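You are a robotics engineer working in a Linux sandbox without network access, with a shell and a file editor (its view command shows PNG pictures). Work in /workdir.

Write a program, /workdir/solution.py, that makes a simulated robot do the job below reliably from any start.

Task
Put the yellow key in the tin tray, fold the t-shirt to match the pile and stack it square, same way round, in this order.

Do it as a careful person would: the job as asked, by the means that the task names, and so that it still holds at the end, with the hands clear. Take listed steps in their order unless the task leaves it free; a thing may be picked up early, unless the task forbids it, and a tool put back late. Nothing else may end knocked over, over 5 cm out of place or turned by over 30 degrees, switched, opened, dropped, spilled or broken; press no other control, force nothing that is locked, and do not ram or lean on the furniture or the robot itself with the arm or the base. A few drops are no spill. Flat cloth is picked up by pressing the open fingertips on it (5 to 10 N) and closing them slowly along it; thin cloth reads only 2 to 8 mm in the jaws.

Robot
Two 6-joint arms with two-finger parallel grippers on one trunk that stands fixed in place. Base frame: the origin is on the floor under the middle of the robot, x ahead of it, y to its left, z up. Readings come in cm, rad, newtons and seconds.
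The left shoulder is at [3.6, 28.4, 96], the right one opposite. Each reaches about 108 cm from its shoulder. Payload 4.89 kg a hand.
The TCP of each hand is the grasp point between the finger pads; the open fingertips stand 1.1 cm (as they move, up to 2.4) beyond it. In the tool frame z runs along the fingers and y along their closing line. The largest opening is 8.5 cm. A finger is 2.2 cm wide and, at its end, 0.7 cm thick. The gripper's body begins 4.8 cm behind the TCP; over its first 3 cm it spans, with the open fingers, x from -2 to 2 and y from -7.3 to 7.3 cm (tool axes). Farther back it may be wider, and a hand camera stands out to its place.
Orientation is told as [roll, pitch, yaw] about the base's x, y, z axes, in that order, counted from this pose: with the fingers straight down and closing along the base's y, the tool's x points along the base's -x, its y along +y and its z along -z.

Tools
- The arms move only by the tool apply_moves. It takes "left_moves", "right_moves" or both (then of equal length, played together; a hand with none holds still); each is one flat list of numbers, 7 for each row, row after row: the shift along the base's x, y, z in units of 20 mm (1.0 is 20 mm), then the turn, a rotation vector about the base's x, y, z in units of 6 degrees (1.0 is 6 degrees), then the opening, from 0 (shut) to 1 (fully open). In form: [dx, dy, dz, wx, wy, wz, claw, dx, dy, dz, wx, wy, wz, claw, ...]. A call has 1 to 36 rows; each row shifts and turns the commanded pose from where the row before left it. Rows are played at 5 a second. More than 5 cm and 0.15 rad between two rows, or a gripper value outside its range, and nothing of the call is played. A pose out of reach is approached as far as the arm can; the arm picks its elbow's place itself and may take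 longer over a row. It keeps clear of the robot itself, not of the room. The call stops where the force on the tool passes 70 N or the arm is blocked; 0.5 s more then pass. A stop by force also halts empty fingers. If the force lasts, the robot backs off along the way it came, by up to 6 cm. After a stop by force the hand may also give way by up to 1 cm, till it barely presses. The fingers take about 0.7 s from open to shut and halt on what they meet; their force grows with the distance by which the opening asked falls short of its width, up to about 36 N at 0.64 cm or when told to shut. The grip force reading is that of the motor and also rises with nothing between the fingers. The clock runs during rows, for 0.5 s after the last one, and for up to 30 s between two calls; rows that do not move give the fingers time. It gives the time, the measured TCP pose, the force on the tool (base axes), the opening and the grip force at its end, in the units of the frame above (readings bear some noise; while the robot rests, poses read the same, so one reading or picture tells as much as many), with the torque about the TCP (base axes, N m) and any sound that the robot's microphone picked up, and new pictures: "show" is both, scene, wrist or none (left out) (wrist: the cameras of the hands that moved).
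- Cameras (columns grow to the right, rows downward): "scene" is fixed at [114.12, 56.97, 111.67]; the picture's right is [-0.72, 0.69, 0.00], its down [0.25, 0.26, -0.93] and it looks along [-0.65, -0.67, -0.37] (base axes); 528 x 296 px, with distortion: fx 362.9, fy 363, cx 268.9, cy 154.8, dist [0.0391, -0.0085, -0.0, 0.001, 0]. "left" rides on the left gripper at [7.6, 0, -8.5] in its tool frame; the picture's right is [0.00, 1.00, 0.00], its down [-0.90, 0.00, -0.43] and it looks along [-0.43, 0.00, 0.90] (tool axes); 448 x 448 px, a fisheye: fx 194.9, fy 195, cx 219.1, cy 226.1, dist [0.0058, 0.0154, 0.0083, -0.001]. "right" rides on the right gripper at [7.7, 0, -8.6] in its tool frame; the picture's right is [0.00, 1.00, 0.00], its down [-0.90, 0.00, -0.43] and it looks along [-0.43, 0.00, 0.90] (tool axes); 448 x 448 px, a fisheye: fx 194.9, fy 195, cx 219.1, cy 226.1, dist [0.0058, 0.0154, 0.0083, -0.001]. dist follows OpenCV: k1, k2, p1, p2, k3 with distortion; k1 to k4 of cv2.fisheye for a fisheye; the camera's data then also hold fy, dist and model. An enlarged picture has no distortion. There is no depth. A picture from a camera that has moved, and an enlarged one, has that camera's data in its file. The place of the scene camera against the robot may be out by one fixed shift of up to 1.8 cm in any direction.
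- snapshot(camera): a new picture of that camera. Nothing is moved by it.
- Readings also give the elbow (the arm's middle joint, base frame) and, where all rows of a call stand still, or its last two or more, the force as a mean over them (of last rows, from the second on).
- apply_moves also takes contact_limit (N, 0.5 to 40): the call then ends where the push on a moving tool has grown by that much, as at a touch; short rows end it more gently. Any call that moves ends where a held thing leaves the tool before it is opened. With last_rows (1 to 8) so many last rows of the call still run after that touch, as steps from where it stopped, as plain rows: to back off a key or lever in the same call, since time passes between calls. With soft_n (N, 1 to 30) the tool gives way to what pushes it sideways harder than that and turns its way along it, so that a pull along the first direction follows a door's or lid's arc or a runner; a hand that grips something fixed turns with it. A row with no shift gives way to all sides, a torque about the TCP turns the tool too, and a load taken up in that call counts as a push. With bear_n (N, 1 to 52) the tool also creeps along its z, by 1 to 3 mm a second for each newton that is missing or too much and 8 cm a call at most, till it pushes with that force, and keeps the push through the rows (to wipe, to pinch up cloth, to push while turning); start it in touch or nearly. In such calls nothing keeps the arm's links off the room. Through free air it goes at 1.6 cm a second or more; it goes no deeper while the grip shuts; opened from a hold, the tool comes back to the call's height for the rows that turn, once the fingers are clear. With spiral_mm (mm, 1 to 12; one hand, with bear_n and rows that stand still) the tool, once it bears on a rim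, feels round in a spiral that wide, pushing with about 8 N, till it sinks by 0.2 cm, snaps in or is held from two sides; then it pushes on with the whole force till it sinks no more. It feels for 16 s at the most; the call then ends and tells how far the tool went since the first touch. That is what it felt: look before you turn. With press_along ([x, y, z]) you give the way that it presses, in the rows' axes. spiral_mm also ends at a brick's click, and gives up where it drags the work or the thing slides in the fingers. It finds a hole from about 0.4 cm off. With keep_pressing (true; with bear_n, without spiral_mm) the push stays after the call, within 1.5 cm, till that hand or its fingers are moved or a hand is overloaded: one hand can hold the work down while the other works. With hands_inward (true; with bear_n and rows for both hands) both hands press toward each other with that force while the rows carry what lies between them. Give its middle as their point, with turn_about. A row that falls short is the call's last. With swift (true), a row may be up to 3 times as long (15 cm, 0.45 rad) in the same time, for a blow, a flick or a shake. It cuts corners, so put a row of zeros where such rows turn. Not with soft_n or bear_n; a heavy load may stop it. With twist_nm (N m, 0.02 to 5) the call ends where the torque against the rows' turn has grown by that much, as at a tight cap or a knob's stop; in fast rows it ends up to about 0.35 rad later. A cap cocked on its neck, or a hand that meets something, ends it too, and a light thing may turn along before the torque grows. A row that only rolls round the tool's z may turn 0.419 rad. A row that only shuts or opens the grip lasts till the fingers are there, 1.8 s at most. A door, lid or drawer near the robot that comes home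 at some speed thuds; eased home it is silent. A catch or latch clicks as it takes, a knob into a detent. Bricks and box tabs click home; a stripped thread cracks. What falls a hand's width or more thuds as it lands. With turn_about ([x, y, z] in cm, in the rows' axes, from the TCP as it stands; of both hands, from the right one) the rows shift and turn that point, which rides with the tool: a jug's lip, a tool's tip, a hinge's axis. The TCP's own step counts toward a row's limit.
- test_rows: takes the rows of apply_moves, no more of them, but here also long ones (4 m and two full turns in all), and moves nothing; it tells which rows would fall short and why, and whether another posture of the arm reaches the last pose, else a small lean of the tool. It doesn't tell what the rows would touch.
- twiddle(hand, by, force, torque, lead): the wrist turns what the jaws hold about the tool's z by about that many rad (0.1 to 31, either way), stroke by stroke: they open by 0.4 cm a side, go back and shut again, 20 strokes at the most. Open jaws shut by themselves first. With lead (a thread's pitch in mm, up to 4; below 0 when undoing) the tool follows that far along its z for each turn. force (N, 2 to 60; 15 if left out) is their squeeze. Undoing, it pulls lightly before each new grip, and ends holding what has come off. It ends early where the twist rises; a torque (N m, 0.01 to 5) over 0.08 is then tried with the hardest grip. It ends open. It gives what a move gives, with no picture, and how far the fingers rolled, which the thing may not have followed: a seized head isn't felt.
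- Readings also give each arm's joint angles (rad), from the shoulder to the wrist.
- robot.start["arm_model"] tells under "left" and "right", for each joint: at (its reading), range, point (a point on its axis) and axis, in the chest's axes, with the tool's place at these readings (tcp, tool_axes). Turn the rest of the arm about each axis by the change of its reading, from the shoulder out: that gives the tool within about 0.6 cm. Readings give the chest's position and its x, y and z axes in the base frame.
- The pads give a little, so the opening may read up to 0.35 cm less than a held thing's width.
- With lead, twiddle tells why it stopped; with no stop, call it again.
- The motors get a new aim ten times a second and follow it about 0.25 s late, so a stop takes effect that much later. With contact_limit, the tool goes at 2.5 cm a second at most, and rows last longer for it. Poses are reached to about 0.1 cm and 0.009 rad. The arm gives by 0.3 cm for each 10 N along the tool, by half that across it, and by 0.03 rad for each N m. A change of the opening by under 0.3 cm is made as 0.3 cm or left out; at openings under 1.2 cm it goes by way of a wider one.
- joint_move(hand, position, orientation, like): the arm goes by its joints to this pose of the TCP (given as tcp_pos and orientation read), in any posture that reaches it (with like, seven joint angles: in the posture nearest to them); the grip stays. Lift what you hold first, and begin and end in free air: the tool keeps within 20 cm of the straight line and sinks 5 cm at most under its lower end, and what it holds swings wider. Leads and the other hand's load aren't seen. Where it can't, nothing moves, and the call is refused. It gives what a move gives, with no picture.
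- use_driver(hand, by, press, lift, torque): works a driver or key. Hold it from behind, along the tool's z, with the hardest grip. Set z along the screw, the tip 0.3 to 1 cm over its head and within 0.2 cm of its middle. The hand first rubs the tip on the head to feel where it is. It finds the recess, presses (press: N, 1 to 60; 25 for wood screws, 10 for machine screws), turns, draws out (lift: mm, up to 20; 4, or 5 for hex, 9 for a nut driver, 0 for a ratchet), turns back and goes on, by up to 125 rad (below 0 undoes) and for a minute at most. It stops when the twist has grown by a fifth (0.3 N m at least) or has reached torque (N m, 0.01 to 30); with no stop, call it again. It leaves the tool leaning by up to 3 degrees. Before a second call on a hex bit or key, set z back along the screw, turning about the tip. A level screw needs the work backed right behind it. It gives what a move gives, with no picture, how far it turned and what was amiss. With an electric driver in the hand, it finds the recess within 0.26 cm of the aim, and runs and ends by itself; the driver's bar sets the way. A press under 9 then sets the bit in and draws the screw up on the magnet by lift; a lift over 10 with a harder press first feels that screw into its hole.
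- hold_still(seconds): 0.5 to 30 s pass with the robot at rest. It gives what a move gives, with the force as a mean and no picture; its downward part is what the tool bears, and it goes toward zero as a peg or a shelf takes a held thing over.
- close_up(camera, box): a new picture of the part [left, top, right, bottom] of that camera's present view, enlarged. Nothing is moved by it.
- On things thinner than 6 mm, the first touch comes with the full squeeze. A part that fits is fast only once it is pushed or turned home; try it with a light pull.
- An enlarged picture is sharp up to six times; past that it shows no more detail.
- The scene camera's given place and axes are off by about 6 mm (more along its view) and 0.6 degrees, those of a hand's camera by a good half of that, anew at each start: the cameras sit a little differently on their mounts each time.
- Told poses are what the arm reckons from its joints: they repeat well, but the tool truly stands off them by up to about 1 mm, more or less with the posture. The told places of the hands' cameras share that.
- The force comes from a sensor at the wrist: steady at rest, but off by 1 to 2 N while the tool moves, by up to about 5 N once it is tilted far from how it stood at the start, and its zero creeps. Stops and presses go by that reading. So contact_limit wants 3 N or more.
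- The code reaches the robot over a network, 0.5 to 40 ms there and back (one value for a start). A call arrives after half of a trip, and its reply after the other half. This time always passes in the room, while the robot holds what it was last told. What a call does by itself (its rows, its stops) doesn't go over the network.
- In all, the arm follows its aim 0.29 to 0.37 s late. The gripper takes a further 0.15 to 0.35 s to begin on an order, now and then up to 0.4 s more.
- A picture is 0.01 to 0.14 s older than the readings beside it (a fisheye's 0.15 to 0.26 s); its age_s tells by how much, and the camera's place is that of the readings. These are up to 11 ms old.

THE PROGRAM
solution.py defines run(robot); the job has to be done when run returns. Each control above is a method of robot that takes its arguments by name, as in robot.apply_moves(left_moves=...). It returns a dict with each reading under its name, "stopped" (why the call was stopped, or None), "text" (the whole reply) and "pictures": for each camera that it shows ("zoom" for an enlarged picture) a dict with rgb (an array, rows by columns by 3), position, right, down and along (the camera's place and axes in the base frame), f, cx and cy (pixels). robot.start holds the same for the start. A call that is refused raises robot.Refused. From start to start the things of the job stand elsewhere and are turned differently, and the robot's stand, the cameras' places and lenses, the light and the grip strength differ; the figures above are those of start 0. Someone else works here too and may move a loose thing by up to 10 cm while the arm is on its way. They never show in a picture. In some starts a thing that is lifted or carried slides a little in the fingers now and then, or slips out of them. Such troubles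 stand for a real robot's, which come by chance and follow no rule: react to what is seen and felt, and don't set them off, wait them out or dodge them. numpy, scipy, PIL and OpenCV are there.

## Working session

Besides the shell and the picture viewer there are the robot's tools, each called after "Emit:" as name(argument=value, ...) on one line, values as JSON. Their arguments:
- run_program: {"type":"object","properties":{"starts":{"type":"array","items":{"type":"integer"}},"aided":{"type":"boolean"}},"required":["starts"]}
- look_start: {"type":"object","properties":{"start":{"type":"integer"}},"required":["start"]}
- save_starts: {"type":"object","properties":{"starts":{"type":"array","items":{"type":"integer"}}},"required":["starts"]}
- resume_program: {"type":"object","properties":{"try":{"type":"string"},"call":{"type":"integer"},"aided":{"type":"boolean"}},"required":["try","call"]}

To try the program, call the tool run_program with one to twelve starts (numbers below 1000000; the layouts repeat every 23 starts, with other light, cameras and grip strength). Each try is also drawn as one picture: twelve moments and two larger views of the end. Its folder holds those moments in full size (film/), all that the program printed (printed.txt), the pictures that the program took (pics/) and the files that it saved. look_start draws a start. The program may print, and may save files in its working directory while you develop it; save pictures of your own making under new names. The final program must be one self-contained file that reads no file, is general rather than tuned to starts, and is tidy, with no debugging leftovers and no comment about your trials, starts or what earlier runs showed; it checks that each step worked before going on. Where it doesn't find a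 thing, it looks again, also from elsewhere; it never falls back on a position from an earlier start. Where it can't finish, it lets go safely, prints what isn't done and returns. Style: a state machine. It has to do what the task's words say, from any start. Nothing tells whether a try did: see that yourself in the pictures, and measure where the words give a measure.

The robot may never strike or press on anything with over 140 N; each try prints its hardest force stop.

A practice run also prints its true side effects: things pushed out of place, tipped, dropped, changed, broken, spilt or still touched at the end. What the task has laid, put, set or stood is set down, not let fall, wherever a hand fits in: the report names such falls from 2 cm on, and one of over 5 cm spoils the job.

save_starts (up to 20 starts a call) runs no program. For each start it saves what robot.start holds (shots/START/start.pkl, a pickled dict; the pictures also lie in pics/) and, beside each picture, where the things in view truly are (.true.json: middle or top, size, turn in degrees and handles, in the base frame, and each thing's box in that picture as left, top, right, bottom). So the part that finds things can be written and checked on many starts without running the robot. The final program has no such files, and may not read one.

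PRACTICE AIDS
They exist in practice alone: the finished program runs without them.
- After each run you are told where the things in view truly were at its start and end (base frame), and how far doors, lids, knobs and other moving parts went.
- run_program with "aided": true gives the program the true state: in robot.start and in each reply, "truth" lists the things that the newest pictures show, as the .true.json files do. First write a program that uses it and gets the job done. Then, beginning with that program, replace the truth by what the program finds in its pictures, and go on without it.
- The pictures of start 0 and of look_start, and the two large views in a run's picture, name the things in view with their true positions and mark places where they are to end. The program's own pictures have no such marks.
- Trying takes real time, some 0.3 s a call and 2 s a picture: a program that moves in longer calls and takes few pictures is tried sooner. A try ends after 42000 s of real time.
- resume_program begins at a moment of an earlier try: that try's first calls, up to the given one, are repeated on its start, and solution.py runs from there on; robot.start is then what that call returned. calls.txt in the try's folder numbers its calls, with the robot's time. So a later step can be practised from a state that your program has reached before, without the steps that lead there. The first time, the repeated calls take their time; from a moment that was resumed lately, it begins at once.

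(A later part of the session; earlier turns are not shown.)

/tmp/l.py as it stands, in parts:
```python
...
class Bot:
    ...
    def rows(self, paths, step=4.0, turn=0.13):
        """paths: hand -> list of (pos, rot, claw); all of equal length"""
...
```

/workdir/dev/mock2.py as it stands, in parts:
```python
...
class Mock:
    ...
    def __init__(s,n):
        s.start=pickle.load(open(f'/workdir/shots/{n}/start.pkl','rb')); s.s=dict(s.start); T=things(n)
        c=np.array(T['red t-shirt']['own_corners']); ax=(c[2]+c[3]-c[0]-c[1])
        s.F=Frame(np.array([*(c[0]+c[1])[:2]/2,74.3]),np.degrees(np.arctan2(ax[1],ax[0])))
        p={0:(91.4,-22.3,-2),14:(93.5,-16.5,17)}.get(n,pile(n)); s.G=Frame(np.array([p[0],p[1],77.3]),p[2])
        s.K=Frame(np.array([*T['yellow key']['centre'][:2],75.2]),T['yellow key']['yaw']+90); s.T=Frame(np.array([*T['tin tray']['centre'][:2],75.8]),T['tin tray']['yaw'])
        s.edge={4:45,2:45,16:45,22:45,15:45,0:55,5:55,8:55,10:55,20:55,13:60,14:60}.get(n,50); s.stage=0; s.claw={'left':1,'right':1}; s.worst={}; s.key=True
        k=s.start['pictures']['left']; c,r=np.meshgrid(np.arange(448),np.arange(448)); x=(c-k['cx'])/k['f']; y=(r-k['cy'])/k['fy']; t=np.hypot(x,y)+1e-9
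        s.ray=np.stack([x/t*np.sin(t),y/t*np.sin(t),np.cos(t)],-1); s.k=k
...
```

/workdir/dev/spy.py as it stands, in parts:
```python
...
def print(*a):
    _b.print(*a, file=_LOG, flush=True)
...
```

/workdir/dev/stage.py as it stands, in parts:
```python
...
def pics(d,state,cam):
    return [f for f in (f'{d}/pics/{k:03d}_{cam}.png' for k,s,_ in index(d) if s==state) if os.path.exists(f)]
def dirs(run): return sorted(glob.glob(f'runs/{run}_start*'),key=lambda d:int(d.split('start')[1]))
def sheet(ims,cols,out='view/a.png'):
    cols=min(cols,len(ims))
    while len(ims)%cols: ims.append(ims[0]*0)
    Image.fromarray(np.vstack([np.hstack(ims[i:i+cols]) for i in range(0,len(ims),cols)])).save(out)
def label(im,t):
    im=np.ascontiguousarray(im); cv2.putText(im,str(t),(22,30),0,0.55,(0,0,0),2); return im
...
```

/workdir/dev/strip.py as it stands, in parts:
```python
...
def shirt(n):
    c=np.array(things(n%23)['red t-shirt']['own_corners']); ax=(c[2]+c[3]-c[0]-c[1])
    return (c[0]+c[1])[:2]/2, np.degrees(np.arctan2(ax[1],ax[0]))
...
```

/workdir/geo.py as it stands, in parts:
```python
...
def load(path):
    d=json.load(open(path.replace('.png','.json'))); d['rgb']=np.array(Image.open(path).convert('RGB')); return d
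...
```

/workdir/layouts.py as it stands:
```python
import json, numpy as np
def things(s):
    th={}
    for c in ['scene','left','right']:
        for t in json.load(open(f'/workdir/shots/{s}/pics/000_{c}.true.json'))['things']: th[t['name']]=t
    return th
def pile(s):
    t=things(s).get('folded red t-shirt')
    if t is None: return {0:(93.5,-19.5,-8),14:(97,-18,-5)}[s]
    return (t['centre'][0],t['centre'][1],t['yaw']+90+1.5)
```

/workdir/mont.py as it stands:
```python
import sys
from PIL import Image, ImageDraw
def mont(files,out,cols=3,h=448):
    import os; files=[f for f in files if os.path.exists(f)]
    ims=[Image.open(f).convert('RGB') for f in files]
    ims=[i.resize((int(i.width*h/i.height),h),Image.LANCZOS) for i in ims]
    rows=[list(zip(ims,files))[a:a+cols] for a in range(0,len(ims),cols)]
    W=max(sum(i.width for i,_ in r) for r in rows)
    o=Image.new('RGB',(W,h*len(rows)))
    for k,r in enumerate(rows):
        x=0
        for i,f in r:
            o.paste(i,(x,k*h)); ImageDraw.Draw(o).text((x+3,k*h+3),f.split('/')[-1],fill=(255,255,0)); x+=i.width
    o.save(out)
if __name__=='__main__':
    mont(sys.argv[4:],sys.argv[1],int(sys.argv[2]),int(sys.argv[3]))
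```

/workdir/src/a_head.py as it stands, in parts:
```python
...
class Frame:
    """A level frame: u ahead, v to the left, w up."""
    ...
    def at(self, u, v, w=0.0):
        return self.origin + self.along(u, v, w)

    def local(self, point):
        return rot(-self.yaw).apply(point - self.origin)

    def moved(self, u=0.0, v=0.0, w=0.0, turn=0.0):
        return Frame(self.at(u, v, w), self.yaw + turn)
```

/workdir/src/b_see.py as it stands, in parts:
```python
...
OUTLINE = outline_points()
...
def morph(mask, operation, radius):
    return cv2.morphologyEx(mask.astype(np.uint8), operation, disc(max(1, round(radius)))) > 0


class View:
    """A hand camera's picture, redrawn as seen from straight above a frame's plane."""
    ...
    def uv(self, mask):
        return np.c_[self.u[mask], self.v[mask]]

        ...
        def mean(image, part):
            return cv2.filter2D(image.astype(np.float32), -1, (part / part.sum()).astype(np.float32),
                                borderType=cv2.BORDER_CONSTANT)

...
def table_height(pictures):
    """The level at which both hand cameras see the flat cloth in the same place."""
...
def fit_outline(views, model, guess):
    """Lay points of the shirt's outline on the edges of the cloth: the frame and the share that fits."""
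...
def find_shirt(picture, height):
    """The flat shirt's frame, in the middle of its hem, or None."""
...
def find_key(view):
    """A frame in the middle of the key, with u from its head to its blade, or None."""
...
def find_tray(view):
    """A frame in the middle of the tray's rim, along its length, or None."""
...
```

View /workdir/view/a.png

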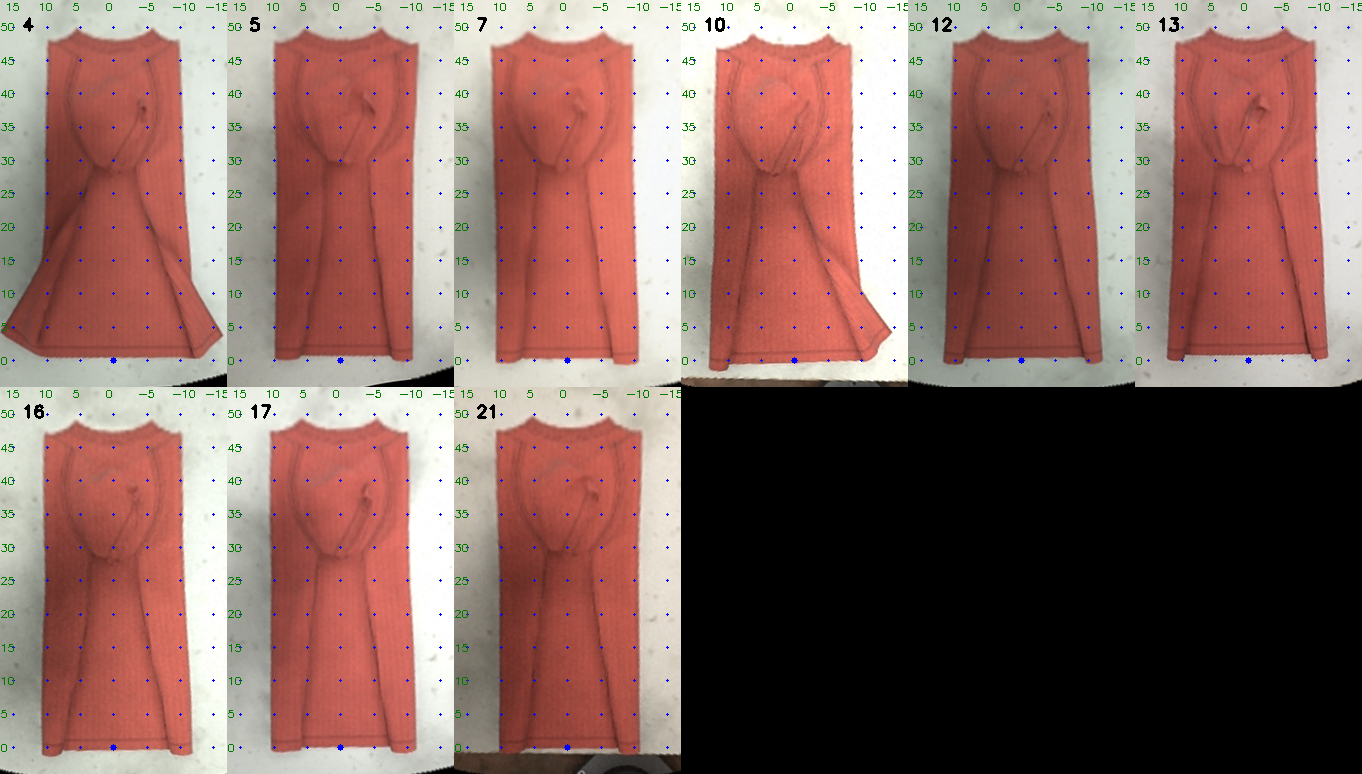

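View /workdir/view/b.png

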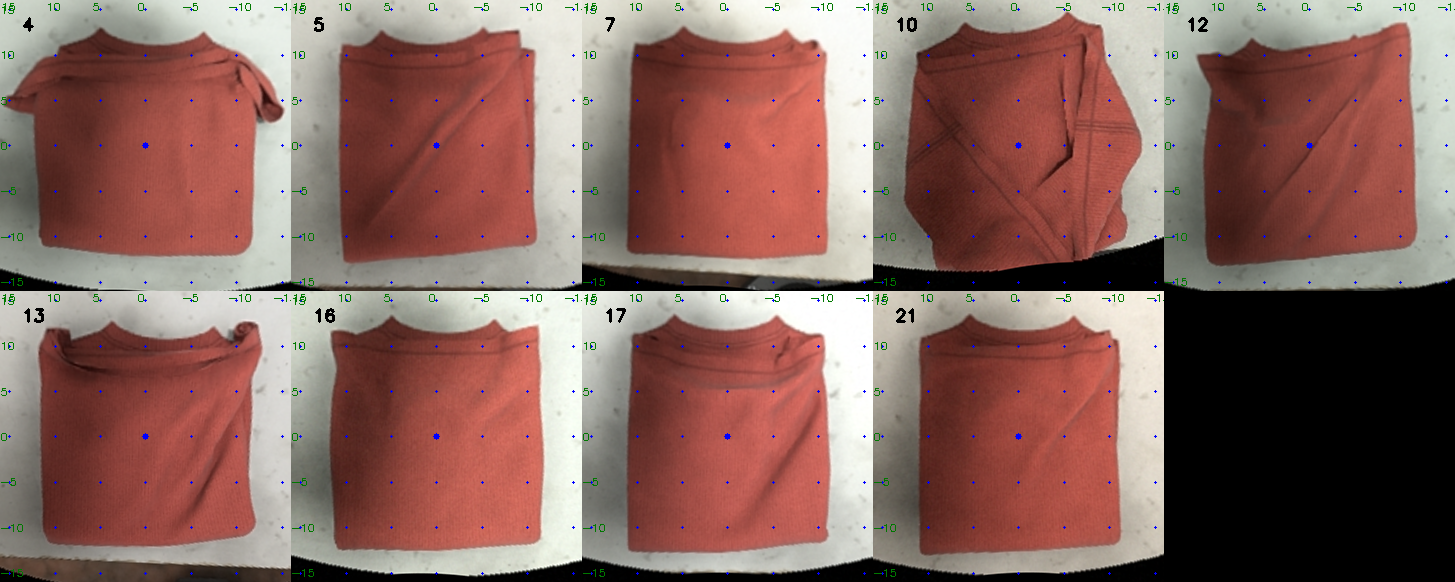

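```bash
cd /workdir; cat > dev/sl.py <<'E'
import sys,re
run,state=sys.argv[1:3]; sel=sys.argv[3]
for n in sys.argv[4:]:
    cur=None; rows=[]
    for l in open(f'/workdir/runs/{run}_start{n}/log.txt'):
        if l.startswith('STATE'): cur=l.split()[1]
        elif cur==state and l.startswith('  #'): rows.append(l)
    idx=range(len(rows)) if sel=='all' else [int(k) for k in sel.split(',')]
    print('==',n)
    for k in idx:
        if -len(rows)<=k<len(rows):
            l=re.sub(r'real=\d+ |  #\d+ |PIC','',rows[k].rstrip()); l=l.replace(', ',',').replace('stopped in row ','').replace('the force on the tool changed by as much as was asked','touch'); print(k,l[:230])
E
python3 dev/sl.py 011 stack 5,6,8 4 12 5 7 21 17 13 10 16; python3 dev/sl.py 011 fold_hem 4,6,7 5 12 7 16 13; grep -A3 "SHORT" runs/011_start16/log.txt | cut -c1-600 | head -3
```

```text
== 4
5 t=111.5 l [56.2,7.7,76.7] o=[25,0,-32] f=[0.5,-0.4,5.8] gap=0.41 gf=30.3 | r [72.4,8.0,76.8] o=[25,0,3] f=[-0.6,-1.0,8.6] gap=0.31 gf=29.6
6 t=115.0 l [54.9,16.3,107.4] o=[0,-35,3] f=[-0.3,-2.5,-2.4] gap=0.36 gf=29.6 | r [71.6,16.9,107.8] o=[8,-8,3] f=[-0.7,-0.1,-0.1] gap=0.29 gf=30.1
8 t=124.9 l [81.9,-9.8,81.6] o=[-45,0,17] f=[0.2,-1.5,-0.3] gap=0.31 gf=29.8 | r [96.5,-15.7,82.1] o=[-1,-22,-27] f=[-1.0,0.0,0.1] gap=0.29 gf=30.7
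== 12
5 t=92.7 l [56.6,21.9,76.6] o=[35,0,-36] f=[2.8,2.3,8.7] gap=0.49 gf=19.9 | r [73.2,22.5,76.8] o=[36,0,-1] f=[-1.1,1.7,6.9] gap=0.76 gf=11.7
6 t=95.8 l [56.0,26.6,104.9] o=[-1,-35,-1] f=[2.6,3.6,-0.9] gap=0.41 gf=20.0 | r [72.6,25.5,105.0] o=[16,-15,-4] f=[-1.1,0.7,-1.1] gap=0.43 gf=19.8
8 t=105.6 l [74.6,-7.7,81.4] o=[-46,-6,45] f=[4.9,3.8,-1.5] gap=0.41 gf=19.5 | r [90.9,-5.3,81.9] o=[-25,-18,8] f=[-1.9,-0.8,0.0] gap=0.49 gf=20.0
== 5
5 t=93.8 l [62.4,25.9,76.8] o=[26,0,-35] f=[1.0,1.6,8.9] gap=0.77 gf=20.6 | r [78.7,26.2,76.8] o=[30,-4,0] f=[-1.3,1.2,4.6] gap=0.77 gf=14.9
6 t=97.1 l [61.6,35.0,103.3] o=[0,-35,0] f=[1.0,-0.7,-0.5] gap=0.65 gf=21.3 | r [77.6,33.8,103.2] o=[35,-31,-10] f=[-2.3,0.7,-2.2] gap=0.72 gf=12.7
8 t=106.6 l [84.5,2.4,81.8] o=[-35,0,21] f=[0.8,-1.9,-0.7] gap=0.6 gf=20.7 | r [99.0,-3.0,82.0] o=[23,-28,-29] f=[-4.0,-2.2,3.0] gap=0.72 gf=13.6
== 7
5 t=92.4 l [57.1,20.1,76.8] o=[25,0,-32] f=[0.8,-0.4,9.0] gap=0.68 gf=24.9 | r [72.9,22.0,76.9] o=[25,1,4] f=[-1.0,-1.4,6.8] gap=0.84 gf=41.8
6 t=95.6 l [55.7,29.4,102.6] o=[0,-34,3] f=[0.1,-0.9,-1.2] gap=0.61 gf=22.5 | r [71.4,29.7,102.8] o=[16,-21,1] f=[-0.1,-1.6,-1.2] gap=0.8 gf=40.3
8 t=104.7 l [73.2,-8.1,81.9] o=[-35,0,41] f=[0.8,-0.6,0.7] gap=0.53 gf=41.9 | r [88.8,-7.0,82.1] o=[-20,-9,5] f=[-0.5,-1.0,1.7] gap=0.8 gf=40.6
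== 21
5 t=104.2 l [56.9,12.1,76.8] o=[25,0,-36] f=[0.6,-0.1,9.1] gap=0.74 gf=11.9 | r [72.8,12.4,77.0] o=[25,0,-1] f=[-1.7,-0.2,8.2] gap=0.82 gf=21.4
6 t=107.3 l [56.3,27.3,103.0] o=[0,-35,-1] f=[1.6,-3.2,-0.9] gap=0.59 gf=8.0 | r [72.4,26.3,103.1] o=[16,-15,-3] f=[-1.0,0.9,-1.8] gap=0.66 gf=17.8
8 t=117.5 l [79.6,-13.3,81.4] o=[-49,-3,45] f=[1.2,-4.2,-2.0] gap=0.43 gf=24.9 | r [95.3,-11.1,82.0] o=[-22,-18,8] f=[-0.6,-1.1,2.2] gap=0.66 gf=17.9
== 17
5 t=95.6 l [56.3,7.4,76.8] o=[26,0,-35] f=[2.9,0.5,8.0] gap=0.68 gf=19.8 | r [72.8,8.2,76.9] o=[25,0,1] f=[-2.4,1.0,11.2] gap=0.76 gf=33.4
6 t=98.6 l [55.4,11.7,103.4] o=[0,-34,0] f=[3.2,0.2,-1.1] gap=0.65 gf=16.8 | r [72.8,11.5,103.8] o=[4,0,0] f=[-0.6,0.1,-0.6] gap=0.73 gf=30.7
8 t=108.8 l [82.7,-12.2,81.5] o=[-46,5,40] f=[4.7,-0.1,-1.5] gap=0.51 gf=37.3 | r [98.6,-11.6,81.9] o=[-12,-26,1] f=[0.2,0.2,-0.5] gap=0.73 gf=31.0
== 13
5 t=95.4 l [67.3,12.2,76.8] o=[25,-1,-32] f=[0.5,0.0,8.5] gap=0.85 gf=10.8 | r [83.5,12.7,76.9] o=[25,0,2] f=[-0.9,0.3,8.6] gap=0.81 gf=25.5
6 t=98.6 l [66.0,21.0,105.0] o=[0,-35,2] f=[0.5,0.3,0.1] gap=0.71 gf=6.5 | r [82.1,20.9,104.9] o=[20,-24,-2] f=[-0.3,-0.7,-0.1] gap=0.76 gf=23.2
8 t=109.8 l [86.7,-13.4,81.7] o=[-38,2,27] f=[3.2,-0.7,0.0] gap=0.69 gf=5.3 | r [101.5,-16.4,81.7] o=[-1,-34,-19] f=[-1.8,-1.4,0.3] gap=0.71 gf=22.7
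== 10
5 t=121.8 l [56.0,14.2,76.6] o=[36,0,-42] f=[1.4,-0.7,8.8] gap=0.32 gf=31.9 | r [72.7,13.4,76.8] o=[35,0,-7] f=[2.5,-2.3,8.0] gap=0.48 gf=31.6
6 t=125.0 l [56.6,24.2,105.3] o=[0,-35,-7] f=[1.2,-0.1,0.1] gap=0.28 gf=32.3 | r [73.2,21.5,105.5] o=[13,-10,-8] f=[1.1,-0.7,0.6] gap=0.44 gf=32.2
8 t=135.0 l [75.2,-10.6,81.6] o=[-40,-1,36] f=[0.4,-0.6,0.6] gap=0.24 gf=31.7 | r [91.6,-10.8,81.9] o=[-23,-16,-1] f=[-0.3,-0.3,2.0] gap=0.4 gf=31.7
== 16
5 t=142.8 l [55.8,8.5,76.9] o=[12,-1,-33] f=[3.4,2.3,11.2] gap=0.72 gf=14.0 | r [71.7,9.2,77.0] o=[12,0,1] f=[-2.8,1.9,11.2] gap=0.8 gf=33.8
6 t=146.2 l [54.3,23.1,104.4] o=[0,-35,1] f=[1.8,0.0,0.4] gap=0.68 gf=11.7 | r [70.8,22.9,104.6] o=[11,-12,0] f=[-1.1,-1.6,-1.3] gap=0.76 gf=32.1
8 t=151.4 l [69.1,-22.8,105.0] o=[-4,-34,16] f=[1.4,0.5,1.4] gap=0.68 gf=11.3 | r [86.0,-20.0,105.4] o=[5,2,13] f=[-1.0,-0.2,-1.0] gap=0.76 gf=32.2
== 5
4 t=69.1 l [67.1,49.9,76.9] o=[0,0,-101] f=[-2.3,-0.3,5.3] gap=0.48 gf=6.0 | r [64.1,34.9,77.1] o=[0,-12,79] f=[-2.4,0.7,5.7] gap=0.6 gf=12.2
6 t=76.2 l [79.2,44.4,78.6] o=[-25,0,-89] f=[-0.2,0.0,0.7] gap=0.43 gf=4.7 | r [77.6,28.6,78.5] o=[-27,-24,103] f=[-2.1,-0.2,-0.3] gap=0.48 gf=20.5
7 t=78.5 l [81.7,44.5,85.6] o=[-25,0,-89] f=[-0.4,0.6,0.1] gap=2.23 gf=0.1 | r [80.1,28.6,85.3] o=[-27,-24,103] f=[-1.1,0.1,-1.5] gap=2.16 gf=0.1
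== 12
4 t=67.7 l [58.2,41.6,76.7] o=[0,0,-89] f=[-1.7,0.3,8.0] gap=0.65 gf=2.1 | r [58.4,27.0,76.7] o=[0,0,91] f=[-2.0,0.5,5.0] gap=0.49 gf=20.1
6 t=74.7 l [74.4,41.0,78.1] o=[-25,0,-90] f=[-1.9,-2.8,0.2] gap=0.24 gf=19.6 | r [73.4,25.4,78.2] o=[-5,-23,96] f=[-0.2,0.9,0.6] gap=0.43 gf=19.6
7 t=77.0 l [76.9,41.1,85.1] o=[-25,0,-90] f=[-1.0,-2.4,-0.5] gap=2.24 gf=0.0 | r [75.9,25.3,85.1] o=[-5,-23,96] f=[0.1,0.2,-0.7] gap=2.16 gf=0.0
== 7
4 t=66.3 l [62.2,36.0,77.0] o=[0,0,-91] f=[-1.2,-0.1,4.7] gap=0.34 gf=41.8 | r [61.2,21.3,77.0] o=[0,0,89] f=[-1.8,0.7,6.6] gap=0.3 gf=41.3
6 t=73.6 l [73.2,38.1,78.2] o=[-25,0,-88] f=[0.9,0.8,0.5] gap=0.34 gf=42.2 | r [72.8,22.7,78.4] o=[-4,-14,96] f=[-0.3,-1.1,0.3] gap=0.27 gf=41.4
7 t=76.0 l [75.7,38.2,85.2] o=[-25,0,-88] f=[0.7,0.5,0.1] gap=2.24 gf=0.1 | r [75.2,22.9,85.3] o=[-5,-14,96] f=[0.1,-0.7,-0.5] gap=2.17 gf=0.1
== 16
4 t=111.1 l [53.7,27.4,76.9] o=[0,0,-88] f=[-1.3,-0.2,4.9] gap=0.32 gf=9.3 | r [54.0,12.8,77.0] o=[0,0,91] f=[-1.6,-0.2,6.8] gap=0.4 gf=35.5
6 t=118.0 l [73.5,26.7,78.2] o=[-25,0,-90] f=[0.7,-0.4,-0.1] gap=0.28 gf=7.6 | r [72.8,11.8,78.4] o=[10,-4,90] f=[-0.7,0.5,0.2] gap=0.4 gf=35.7
7 t=120.5 l [76.1,26.7,85.1] o=[-25,0,-90] f=[0.3,-0.9,-0.3] gap=2.2 gf=0.1 | r [75.3,11.7,85.3] o=[10,-4,90] f=[0.9,0.4,-0.7] gap=2.2 gf=0.1
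== 13
4 t=68.7 l [74.3,37.5,76.7] o=[0,0,-103] f=[-2.7,-0.2,6.9] gap=0.44 gf=21.8 | r [70.9,23.1,76.7] o=[0,0,76] f=[-1.7,0.6,4.8] gap=0.39 gf=35.7
6 t=76.1 l [82.6,30.5,78.2] o=[-21,0,-90] f=[0.4,-0.9,-0.9] gap=0.32 gf=35.7 | r [81.4,15.0,78.3] o=[-8,-19,96] f=[-0.6,0.3,3.8] gap=0.39 gf=36.1
7 t=78.4 l [85.1,30.5,85.2] o=[-21,0,-90] f=[0.5,0.3,-0.8] gap=2.23 gf=0.1 | r [83.9,14.9,85.2] o=[-8,-19,96] f=[0.0,-0.7,-0.2] gap=2.21 gf=0.0
  #67 t=150.5 real=514 l [69.0, -22.9, 105.1] o=[-4, -34, 15] f=[2.2, 0.6, 1.6] gap=0.68 gf=11.7 | r [86.0, -20.0, 105.5] o=[5, 2, 13] f=[-1.7, 0.0, -1.4] gap=0.76 gf=32.3  SHORT time: 150.5
left_tcp_pos: [69.02, -22.9, 105.06]
left_orientation: [-0.075, -0.595, 0.269]
```

```bash
cd /workdir; cat > dev/seq.py <<'E'
import sys; sys.path.insert(0,'/workdir/dev'); sys.path.insert(0,'/workdir')
from stage import *
from mont import mont
run,state,cams,h=sys.argv[1:5]; files=[]; cols=0
for n in sys.argv[5:]:
    f=[x for c in cams.split(',') for x in pics(f'runs/{run}_start{n}',state,c)]; files+=f; cols=max(cols,len(f))
if cams=='scene':
    ims=[]
    for f in files:
        ims.append(label(np.array(Image.open(f).convert('RGB').crop((60,40,400,270)).resize((int(int(h)*340/230),int(h)),Image.LANCZOS)),f.split('start')[1].split('/')[0]))
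    sheet(ims,cols)
else: mont(files,'view/a.png',min(cols,4),int(h))
E
python3 dev/seq.py 011 stack right 370 7 5; cp view/a.png view/b.png; python3 dev/seq.py 011 stack scene 250 7 5 12
```

```text
(no output)
```

View /workdir/view/b.png

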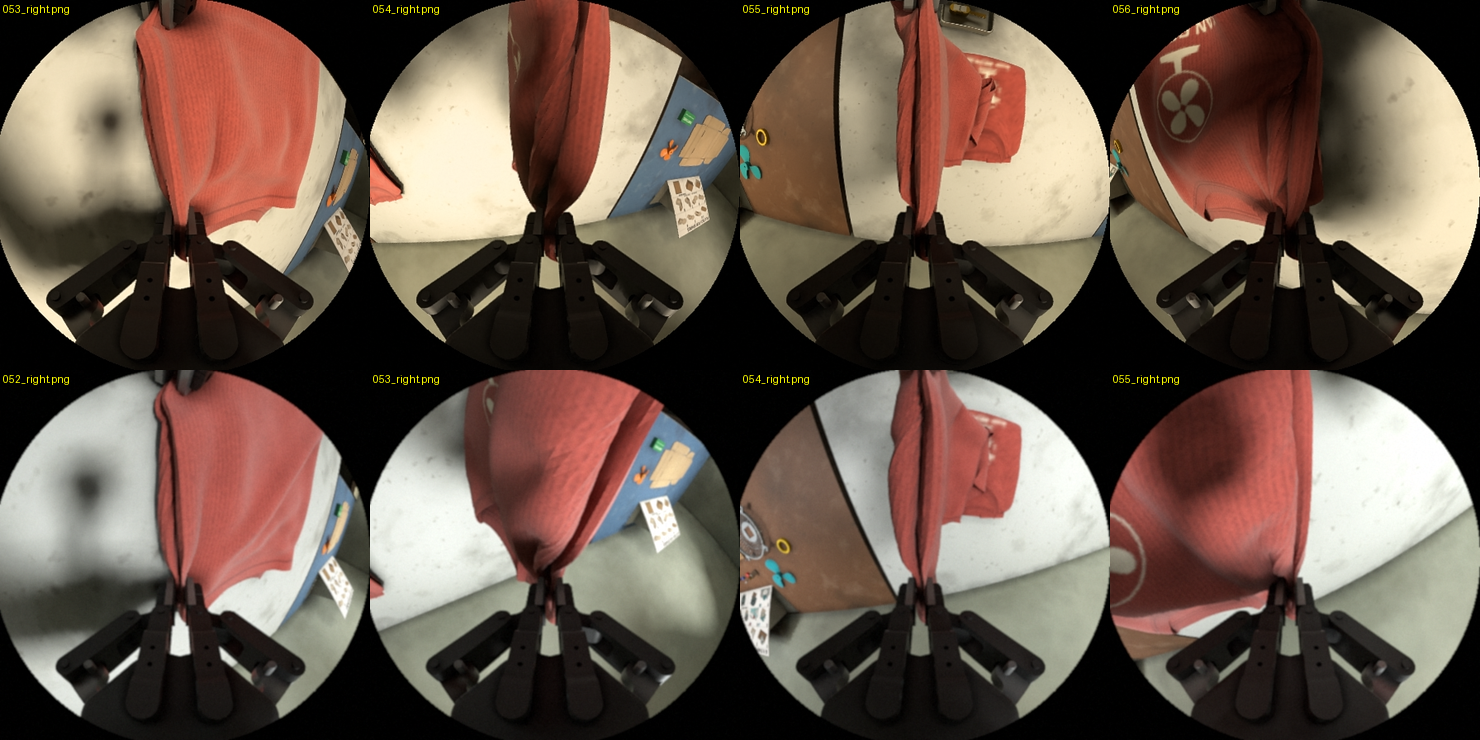

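View /workdir/view/a.png

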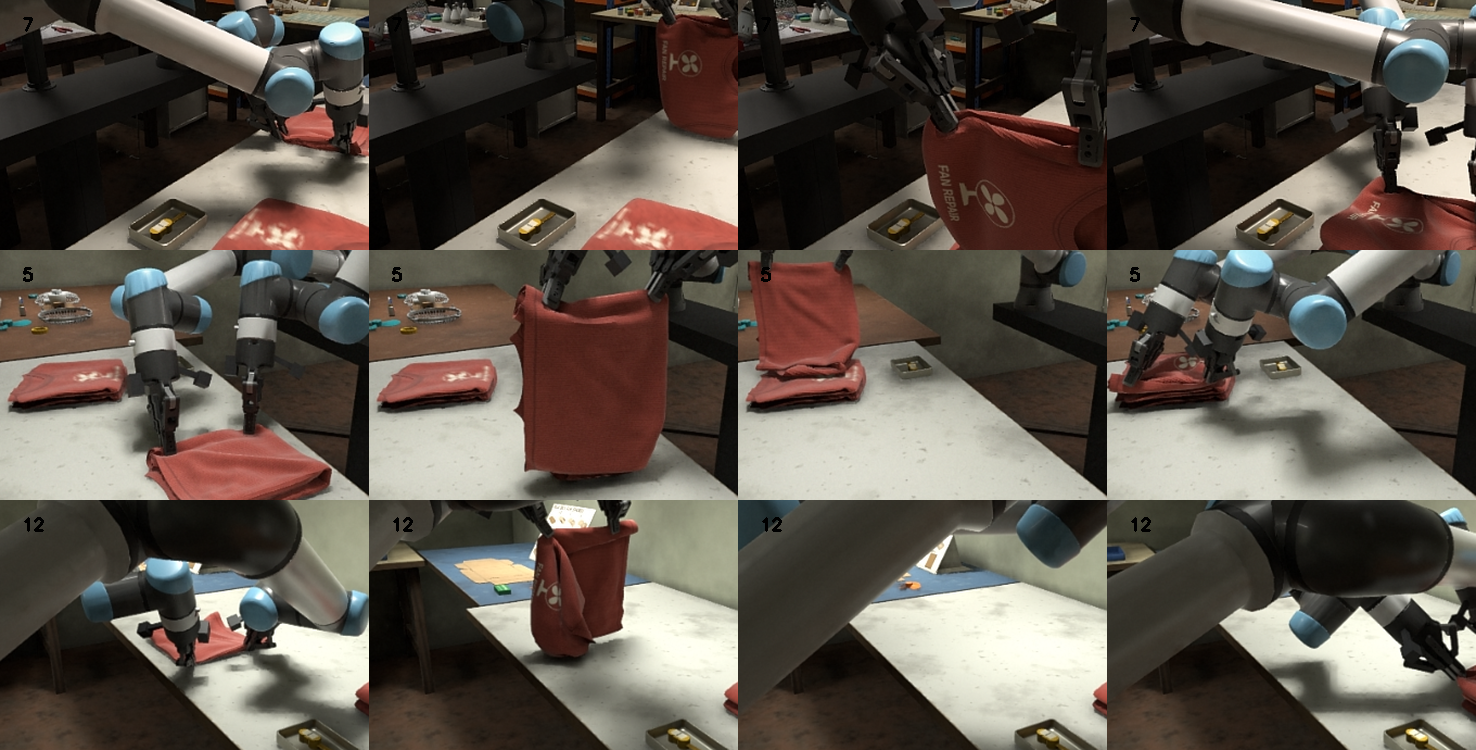

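```bash
cd /workdir; ls runs/011_start7/film; python3 -c "
from PIL import Image
print(Image.open('runs/011_start7/film.png').size)
import glob
for f in sorted(glob.glob('runs/011_start7/film/*'))[-3:]: print(f,Image.open(f).size)
ims=[]
for s in (7,5,21):
    i=Image.open(f'runs/011_start{s}/film.png'); w,h=i.size; ims.append(i.crop((0,int(h*0.56),w,h)))
o=Image.new('RGB',(ims[0].width,sum(i.height for i in ims)))
y=0
for i in ims: o.paste(i,(0,y)); y+=i.height
o.save('view/a.png'); print(o.size)
"
```

```text
00_0s.png
01_11s.png
02_23s.png
03_36s.png
04_47s.png
05_57s.png
06_66s.png
07_74s.png
08_85s.png
09_96s.png
10_105s.png
11_112s.png
(1280, 1000)
runs/011_start7/film/09_96s.png (640, 400)
runs/011_start7/film/10_105s.png (640, 400)
runs/011_start7/film/11_112s.png (640, 400)
(1280, 1320)
```

View /workdir/view/a.png

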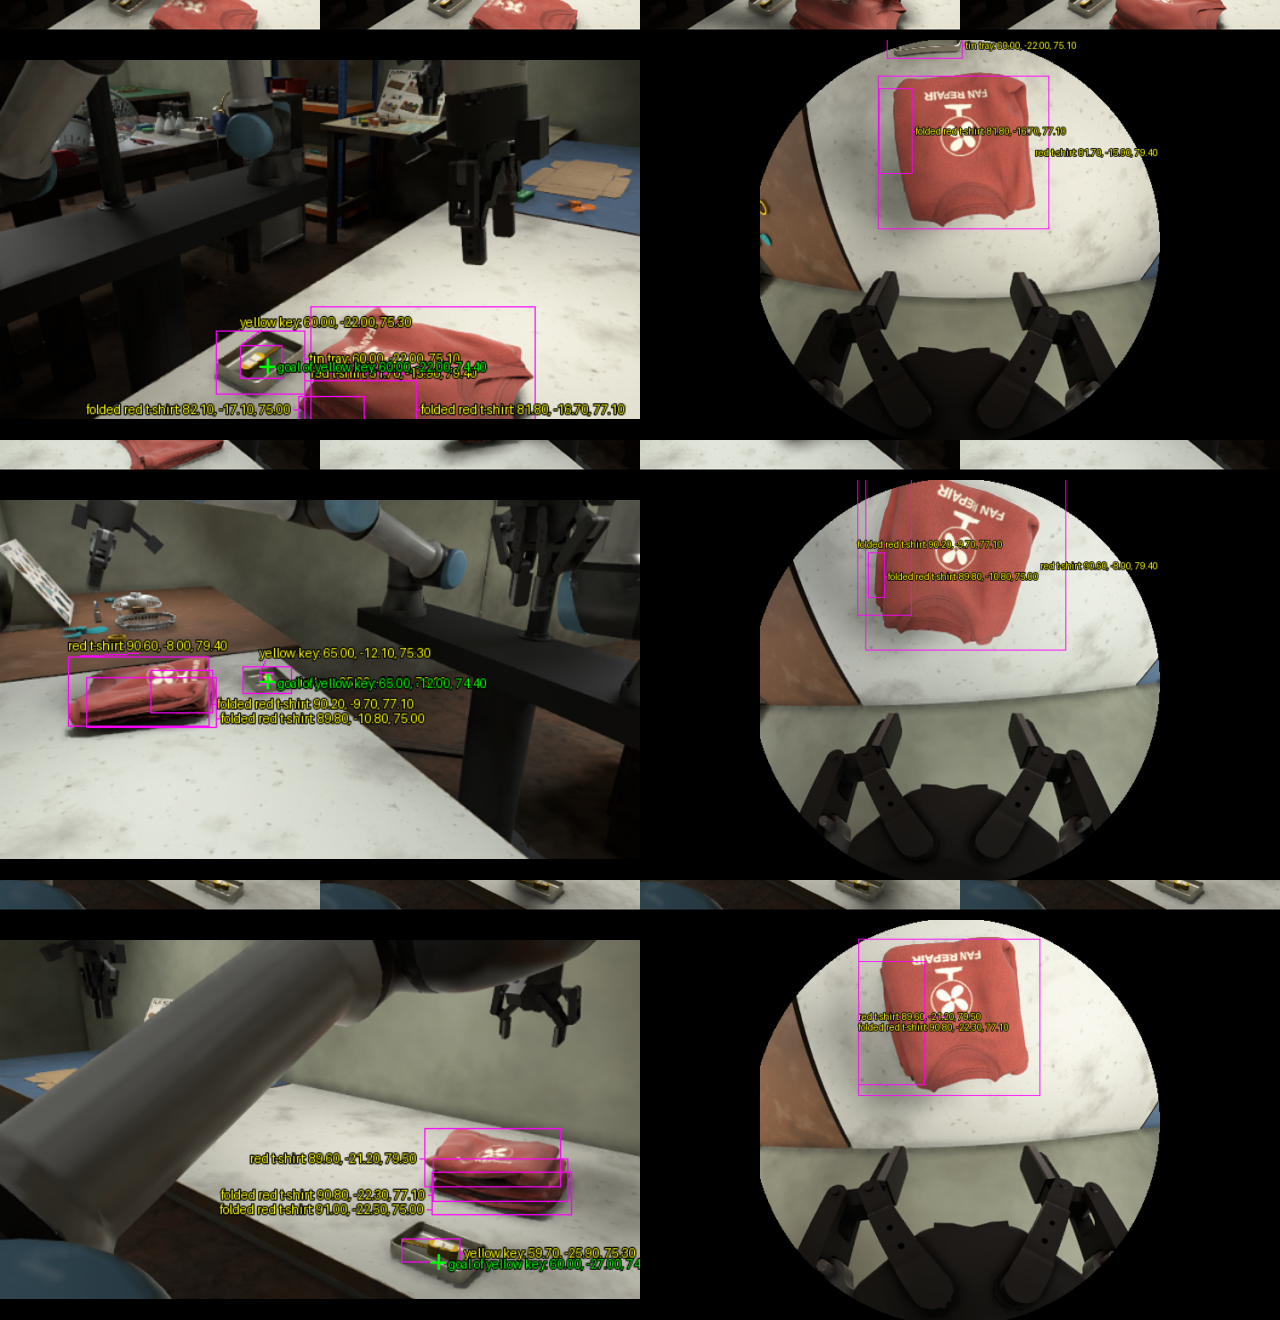

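```bash
cd /workdir; python3 dev/sl.py 011 take_key all 10 | head -16; python3 dev/sl.py 011 fold_right all 1; python3 dev/sl.py 011 square all 17; python3 - <<'E'
import sys; sys.path.insert(0,'/workdir/dev')
from stage import *
from mont import mont
f=[pics('runs/011_start3','check_key','right')[0],pics('runs/011_start0','check_key','right')[0],pics('runs/011_start16','check_key','right')[0],pics('runs/011_start21','check_key','right')[1]]
f+=pics('runs/011_start10','take_key','right')[:2]+pics('runs/011_start10','check_key','right')[:2]
f+=[sorted(glob.glob('runs/011_start0/pics/*left.png'))[-1]]+pics('runs/011_start1','fold_right','left')+[pics('runs/011_start3','put_key','right')[0]]
mont(f,'view/a.png',4,330)
E
```

```text
== 10
0 t=6.4 r [66.6,-6.5,83.3] o=[0,0,12] f=[0.1,-0.1,0.1] gap=4.44 gf=0.1
1 t=7.9 r [68.3,-7.0,78.6] o=[0,0,12] f=[-0.3,0.2,0.5] gap=4.44 gf=0.2
2 t=9.8 r [68.3,-7.0,76.2] o=[0,0,12] f=[0.1,0.5,1.8] gap=4.44 gf=0.3 STOP 7 (right hand): touch; the
3 t=11.5 r [68.3,-7.0,76.8] o=[0,0,12] f=[0.0,0.4,-0.3] gap=1.32 gf=0.0
4 t=12.3 r [68.2,-7.0,81.0] o=[0,0,12] f=[0.1,-0.4,-0.7] gap=1.32 gf=0.0
5 t=13.6 r [68.3,-7.0,93.2] o=[0,0,12] f=[-0.3,0.0,0.0] gap=1.32 gf=0.1
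6 t=17.7 r [72.4,-8.0,83.3] o=[0,0,0] f=[-0.5,0.0,0.4] gap=4.44 gf=0.0
7 t=19.2 r [72.4,-7.9,78.7] o=[0,0,0] f=[-0.2,0.3,0.7] gap=4.44 gf=0.0
8 t=21.1 r [72.4,-7.9,76.2] o=[0,0,0] f=[-0.6,-0.1,2.0] gap=4.44 gf=0.4 STOP 7 (right hand): touch; the
9 t=23.4 r [72.4,-7.9,76.8] o=[0,0,0] f=[0.0,0.2,-0.2] gap=2.0 gf=24.7
10 t=24.6 r [72.4,-7.9,81.1] o=[0,0,0] f=[-0.2,0.3,-0.2] gap=1.24 gf=0.0 STOP 1 (right hand): the held thing left the tool; the commanded pose is now the
11 t=25.8 r [72.4,-7.9,93.1] o=[0,0,0] f=[0.2,0.3,-0.5] gap=1.28 gf=0.1
12 t=30.0 r [75.3,-7.6,83.4] o=[0,0,9] f=[-0.1,0.0,0.0] gap=4.4 gf=0.0
13 t=31.5 r [75.2,-7.5,78.6] o=[0,0,9] f=[0.0,0.2,0.8] gap=4.4 gf=0.2
14 t=33.4 r [75.2,-7.5,76.2] o=[0,0,9] f=[0.2,0.2,1.4] gap=4.4 gf=0.0 STOP 7 (right hand): touch; the
== 1
0 t=30.9 l [95.8,-5.2,78.0] o=[0,-28,-6] f=[5.1,3.2,8.1] gap=3.63 gf=0.0
1 t=32.1 l [95.8,-5.3,77.6] o=[0,-28,-6] f=[2.6,0.4,1.0] gap=3.63 gf=0.0 STOP 3 (left hand): touch; the c
2 t=35.0 l [95.8,-3.5,77.5] o=[0,-28,-6] f=[2.2,0.7,-0.1] gap=0.0 gf=34.1
3 t=38.7 l [97.5,24.0,77.5] o=[-42,-4,-1] f=[1.0,0.3,0.2] gap=0.0 gf=34.0
4 t=40.0 l [97.5,24.1,89.6] o=[-42,-4,-1] f=[1.3,0.5,-0.2] gap=0.0 gf=34.3
== 17
0 t=114.6 l [52.1,48.0,104.5] o=[0,0,0] f=[-0.4,-1.4,-0.2] gap=2.19 gf=0.1
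1 t=116.7 r [100.2,-27.8,100.4] o=[4,-18,-1] f=[1.5,0.5,0.0] gap=8.53 gf=0.1
2 t=118.2 r [94.0,-32.6,90.4] o=[25,0,6] f=[0.5,-0.5,1.8] gap=5.0 gf=0.1
3 t=119.2 r [93.9,-32.6,83.0] o=[25,0,6] f=[0.7,-0.3,2.3] gap=5.0 gf=0.1
4 t=121.0 r [93.9,-32.6,81.2] o=[25,0,6] f=[0.3,-0.2,2.4] gap=5.0 gf=0.0 STOP 6 (right hand): touch; the
5 t=123.1 r [93.9,-32.6,80.5] o=[25,0,6] f=[0.6,-0.4,4.0] gap=0.0 gf=28.9
6 t=124.8 r [94.5,-38.6,81.3] o=[25,0,6] f=[0.2,-0.1,1.8] gap=0.0 gf=28.7
7 t=127.1 r [92.9,-43.0,88.2] o=[25,0,6] f=[0.9,-0.3,1.9] gap=2.19 gf=0.0
```

View /workdir/view/a.png

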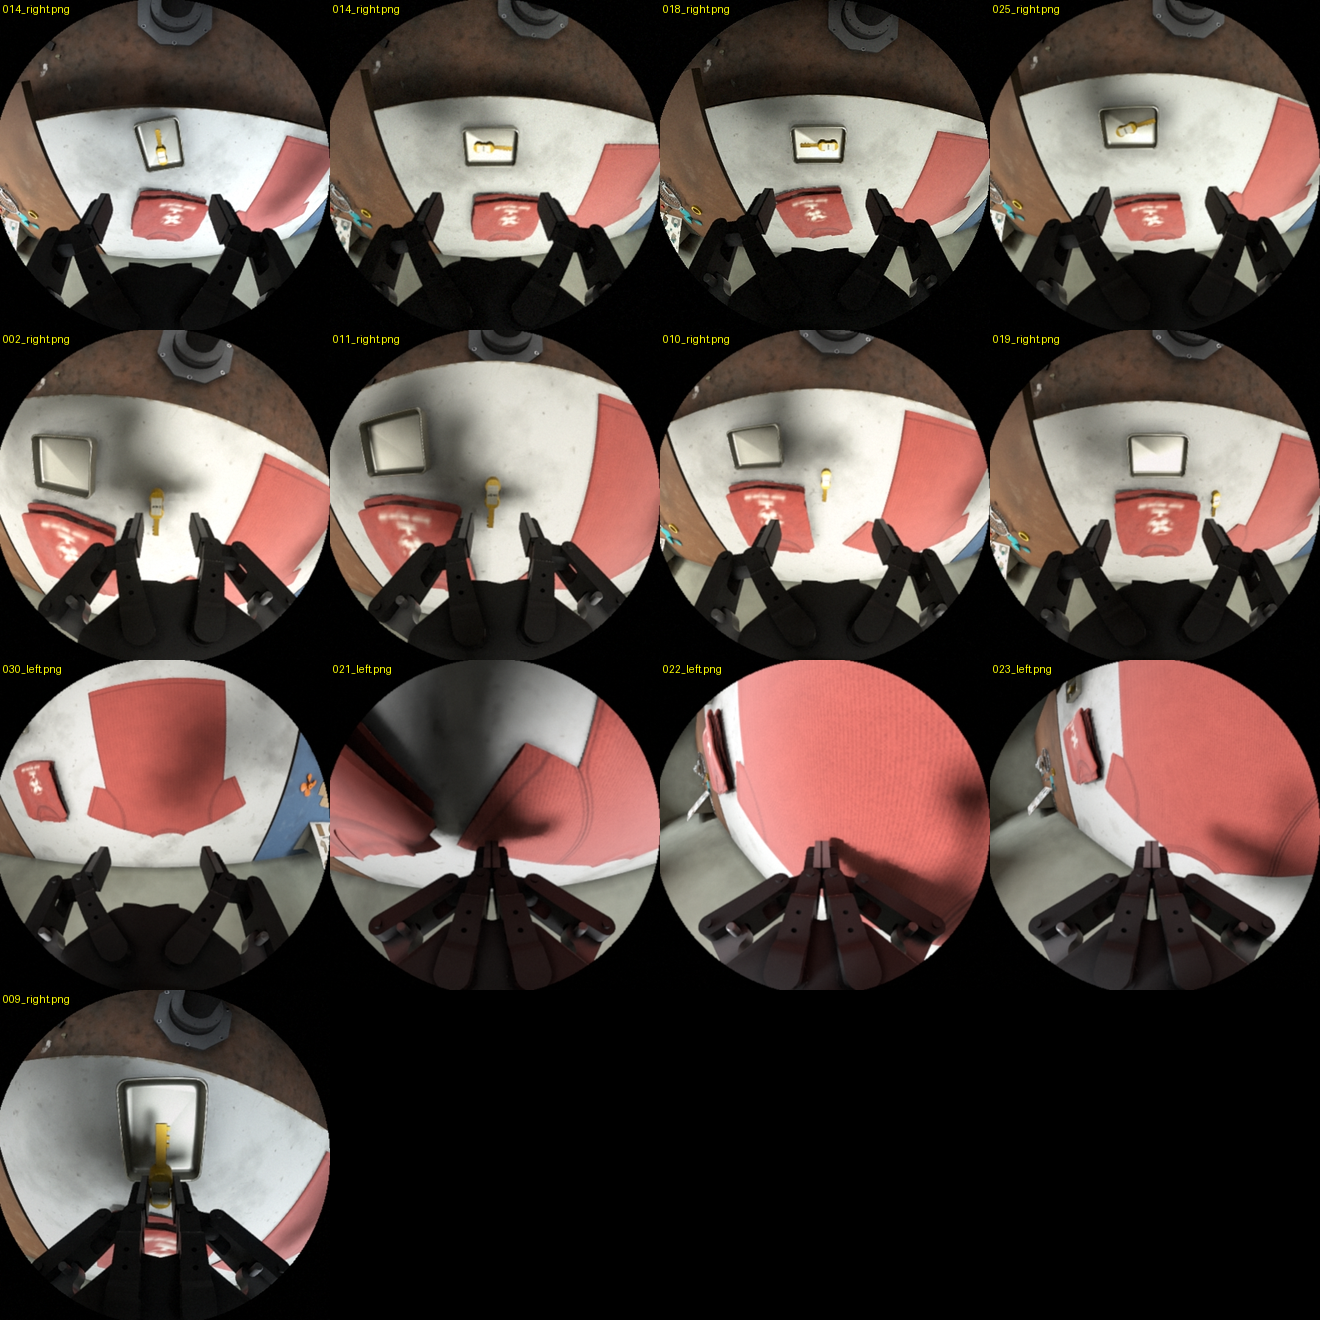

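```bash
cd /workdir; cat > dev/env.py <<'E'
import sys, glob, pickle, re, numpy as np, cv2
sys.path.insert(0,'/workdir'); sys.path.insert(0,'/workdir/dev')
from stage import *
from layouts import things
exec(''.join(open(f'/workdir/src/{f}').read() for f in sorted(os.listdir('/workdir/src')) if f.endswith('.py')))
def pic(f):
    p=load(f)
    for k in ('position','right','down','along'): p[k]=np.array(p[k])
    return p
def around(picture, point, height, reach): return View(picture, Frame(np.array([point[0], point[1], 74.1 + height])), (-reach, reach), (-reach, reach))
class R0:
    def __init__(s,n): s.start=pickle.load(open(f'/workdir/shots/{n%23}/start.pkl','rb'))
E
cat > /tmp/t.py <<'E'
exec(open('/workdir/dev/env.py').read())
for d in dirs('011'):
    n=int(d.split('start')[1]); T=things(n)['tin tray']
    out=[]
    for f in pics(d,'check_key','right')[:3]:
        p=pic(f); v=around(p,T['centre'],1.3,25); key=find_key(v); tray=find_tray(around(p,T['centre'],1.8,25))
        if key is None or tray is None: out.append(('none',key is None,tray is None)); continue
        y=v.uv(morph(v.yellow>0.5,cv2.MORPH_OPEN,1)); y=v.frame.at(*y.T); y=y[np.linalg.norm(y-key.at(-1.9,0),axis=1)<6.5]
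        ins=np.all(np.abs(tray.local(y)[:,:2])<[5.5,4.3],axis=1)
        out.append((np.round(tray.origin[:2]-T['centre'][:2],1).tolist(),np.round(tray.local(key.origin)[:2],1).tolist(),round(key.yaw-tray.yaw),len(y),round(ins.mean(),2)))
    print(n,out)
d='runs/011_start0'; s=pics(d,'survey','left')[0]; ps={'left':pic(s),'right':pic(s.replace('left','right'))}
h=table_height(ps); sh=find_shirt(ps['left'],h); print(h,sh,shirt(0))
p=pic(sorted(glob.glob(d+'/pics/*left.png'))[-1])
for z in (74.1,74.6):
    v=View(p, sh.moved(w=z+0.5-sh.origin[2]), (-12, 62), (-38, 38)); print(fit_outline([v],OUTLINE,sh))
cv2.imwrite('view/a.png',np.hstack([v.red*255,v.dark*255,v.grey*200]).astype(np.uint8)[::-1])
E
python3 /tmp/t.py; python3 dev/sl.py 011 take_key 2 0
```

```text
0 [([0.2, -0.2], [-0.4, 0.0], 180, 318, np.float64(0.97)), ([0.2, -0.2], [-0.2, -0.4], 180, 242, np.float64(1.0))]
1 [([-0.6, 0.2], [0.6, 0.6], 180, 235, np.float64(1.0))]
3 [([-0.2, -0.2], [1.6, -0.3], 176, 347, np.float64(0.75)), ([-0.4, -0.4], [0.6, 0.1], 179, 321, np.float64(0.73)), ([-0.2, -0.4], [0.5, 0.3], 171, 332, np.float64(0.77))]
4 [([-0.2, -0.2], [0.4, 0.4], 354, 278, np.float64(0.95)), ([-0.2, -0.2], [0.2, 0.4], 354, 264, np.float64(0.98))]
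5 [([0.2, -0.2], [0.0, 0.4], 355, 240, np.float64(0.98))]
7 [([0.4, -0.2], [0.0, 0.0], 180, 464, np.float64(1.0))]
10 [([0.4, 0.6], [-13.4, 8.6], 90, 184, np.float64(0.0)), ([-0.4, 0.4], [-13.6, 12.7], 97, 258, np.float64(0.0)), ([0.2, 0.6], [-0.2, -0.6], 180, 186, np.float64(1.0))]
12 [([-0.6, -0.2], [-0.4, 0.4], 361, 390, np.float64(0.98))]
13 [([-0.0, -0.2], [-0.4, 0.2], 181, 247, np.float64(1.0))]
16 [([-0.2, -0.2], [-0.2, 0.4], 358, 317, np.float64(0.92)), ([-0.2, -0.2], [0.0, 0.0], 358, 366, np.float64(0.89)), ([-0.0, -0.0], [0.2, -0.0], 360, 357, np.float64(1.0))]
17 [([0.2, 0.2], [0.0, 0.2], 181, 279, np.float64(1.0))]
21 [([-0.8, 0.8], [-0.6, -0.2], 182, 254, np.float64(0.97)), ([-0.2, 0.6], [-1.0, -0.4], 198, 399, np.float64(1.0))]
74.3 Frame(origin=array([62.04208372, 19.47066486, 74.5       ]), yaw=np.float64(4.401828199258907)) (array([62.2 , 20.15]), np.float64(4.148903697734349))
(Frame(origin=array([62.05254718, 18.85998986, 74.6       ]), yaw=np.float64(4.695744727895294)), np.float64(0.5858585858585859))
(Frame(origin=array([61.61029338, 18.63396856, 75.1       ]), yaw=np.float64(4.541625995766684)), np.float64(0.5303030303030303))
== 0
2 t=9.6 r [69.5,-17.0,76.2] o=[0,0,-24] f=[-0.2,-0.1,0.5] gap=4.41 gf=0.2 STOP 8 (right hand): touch; the
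```

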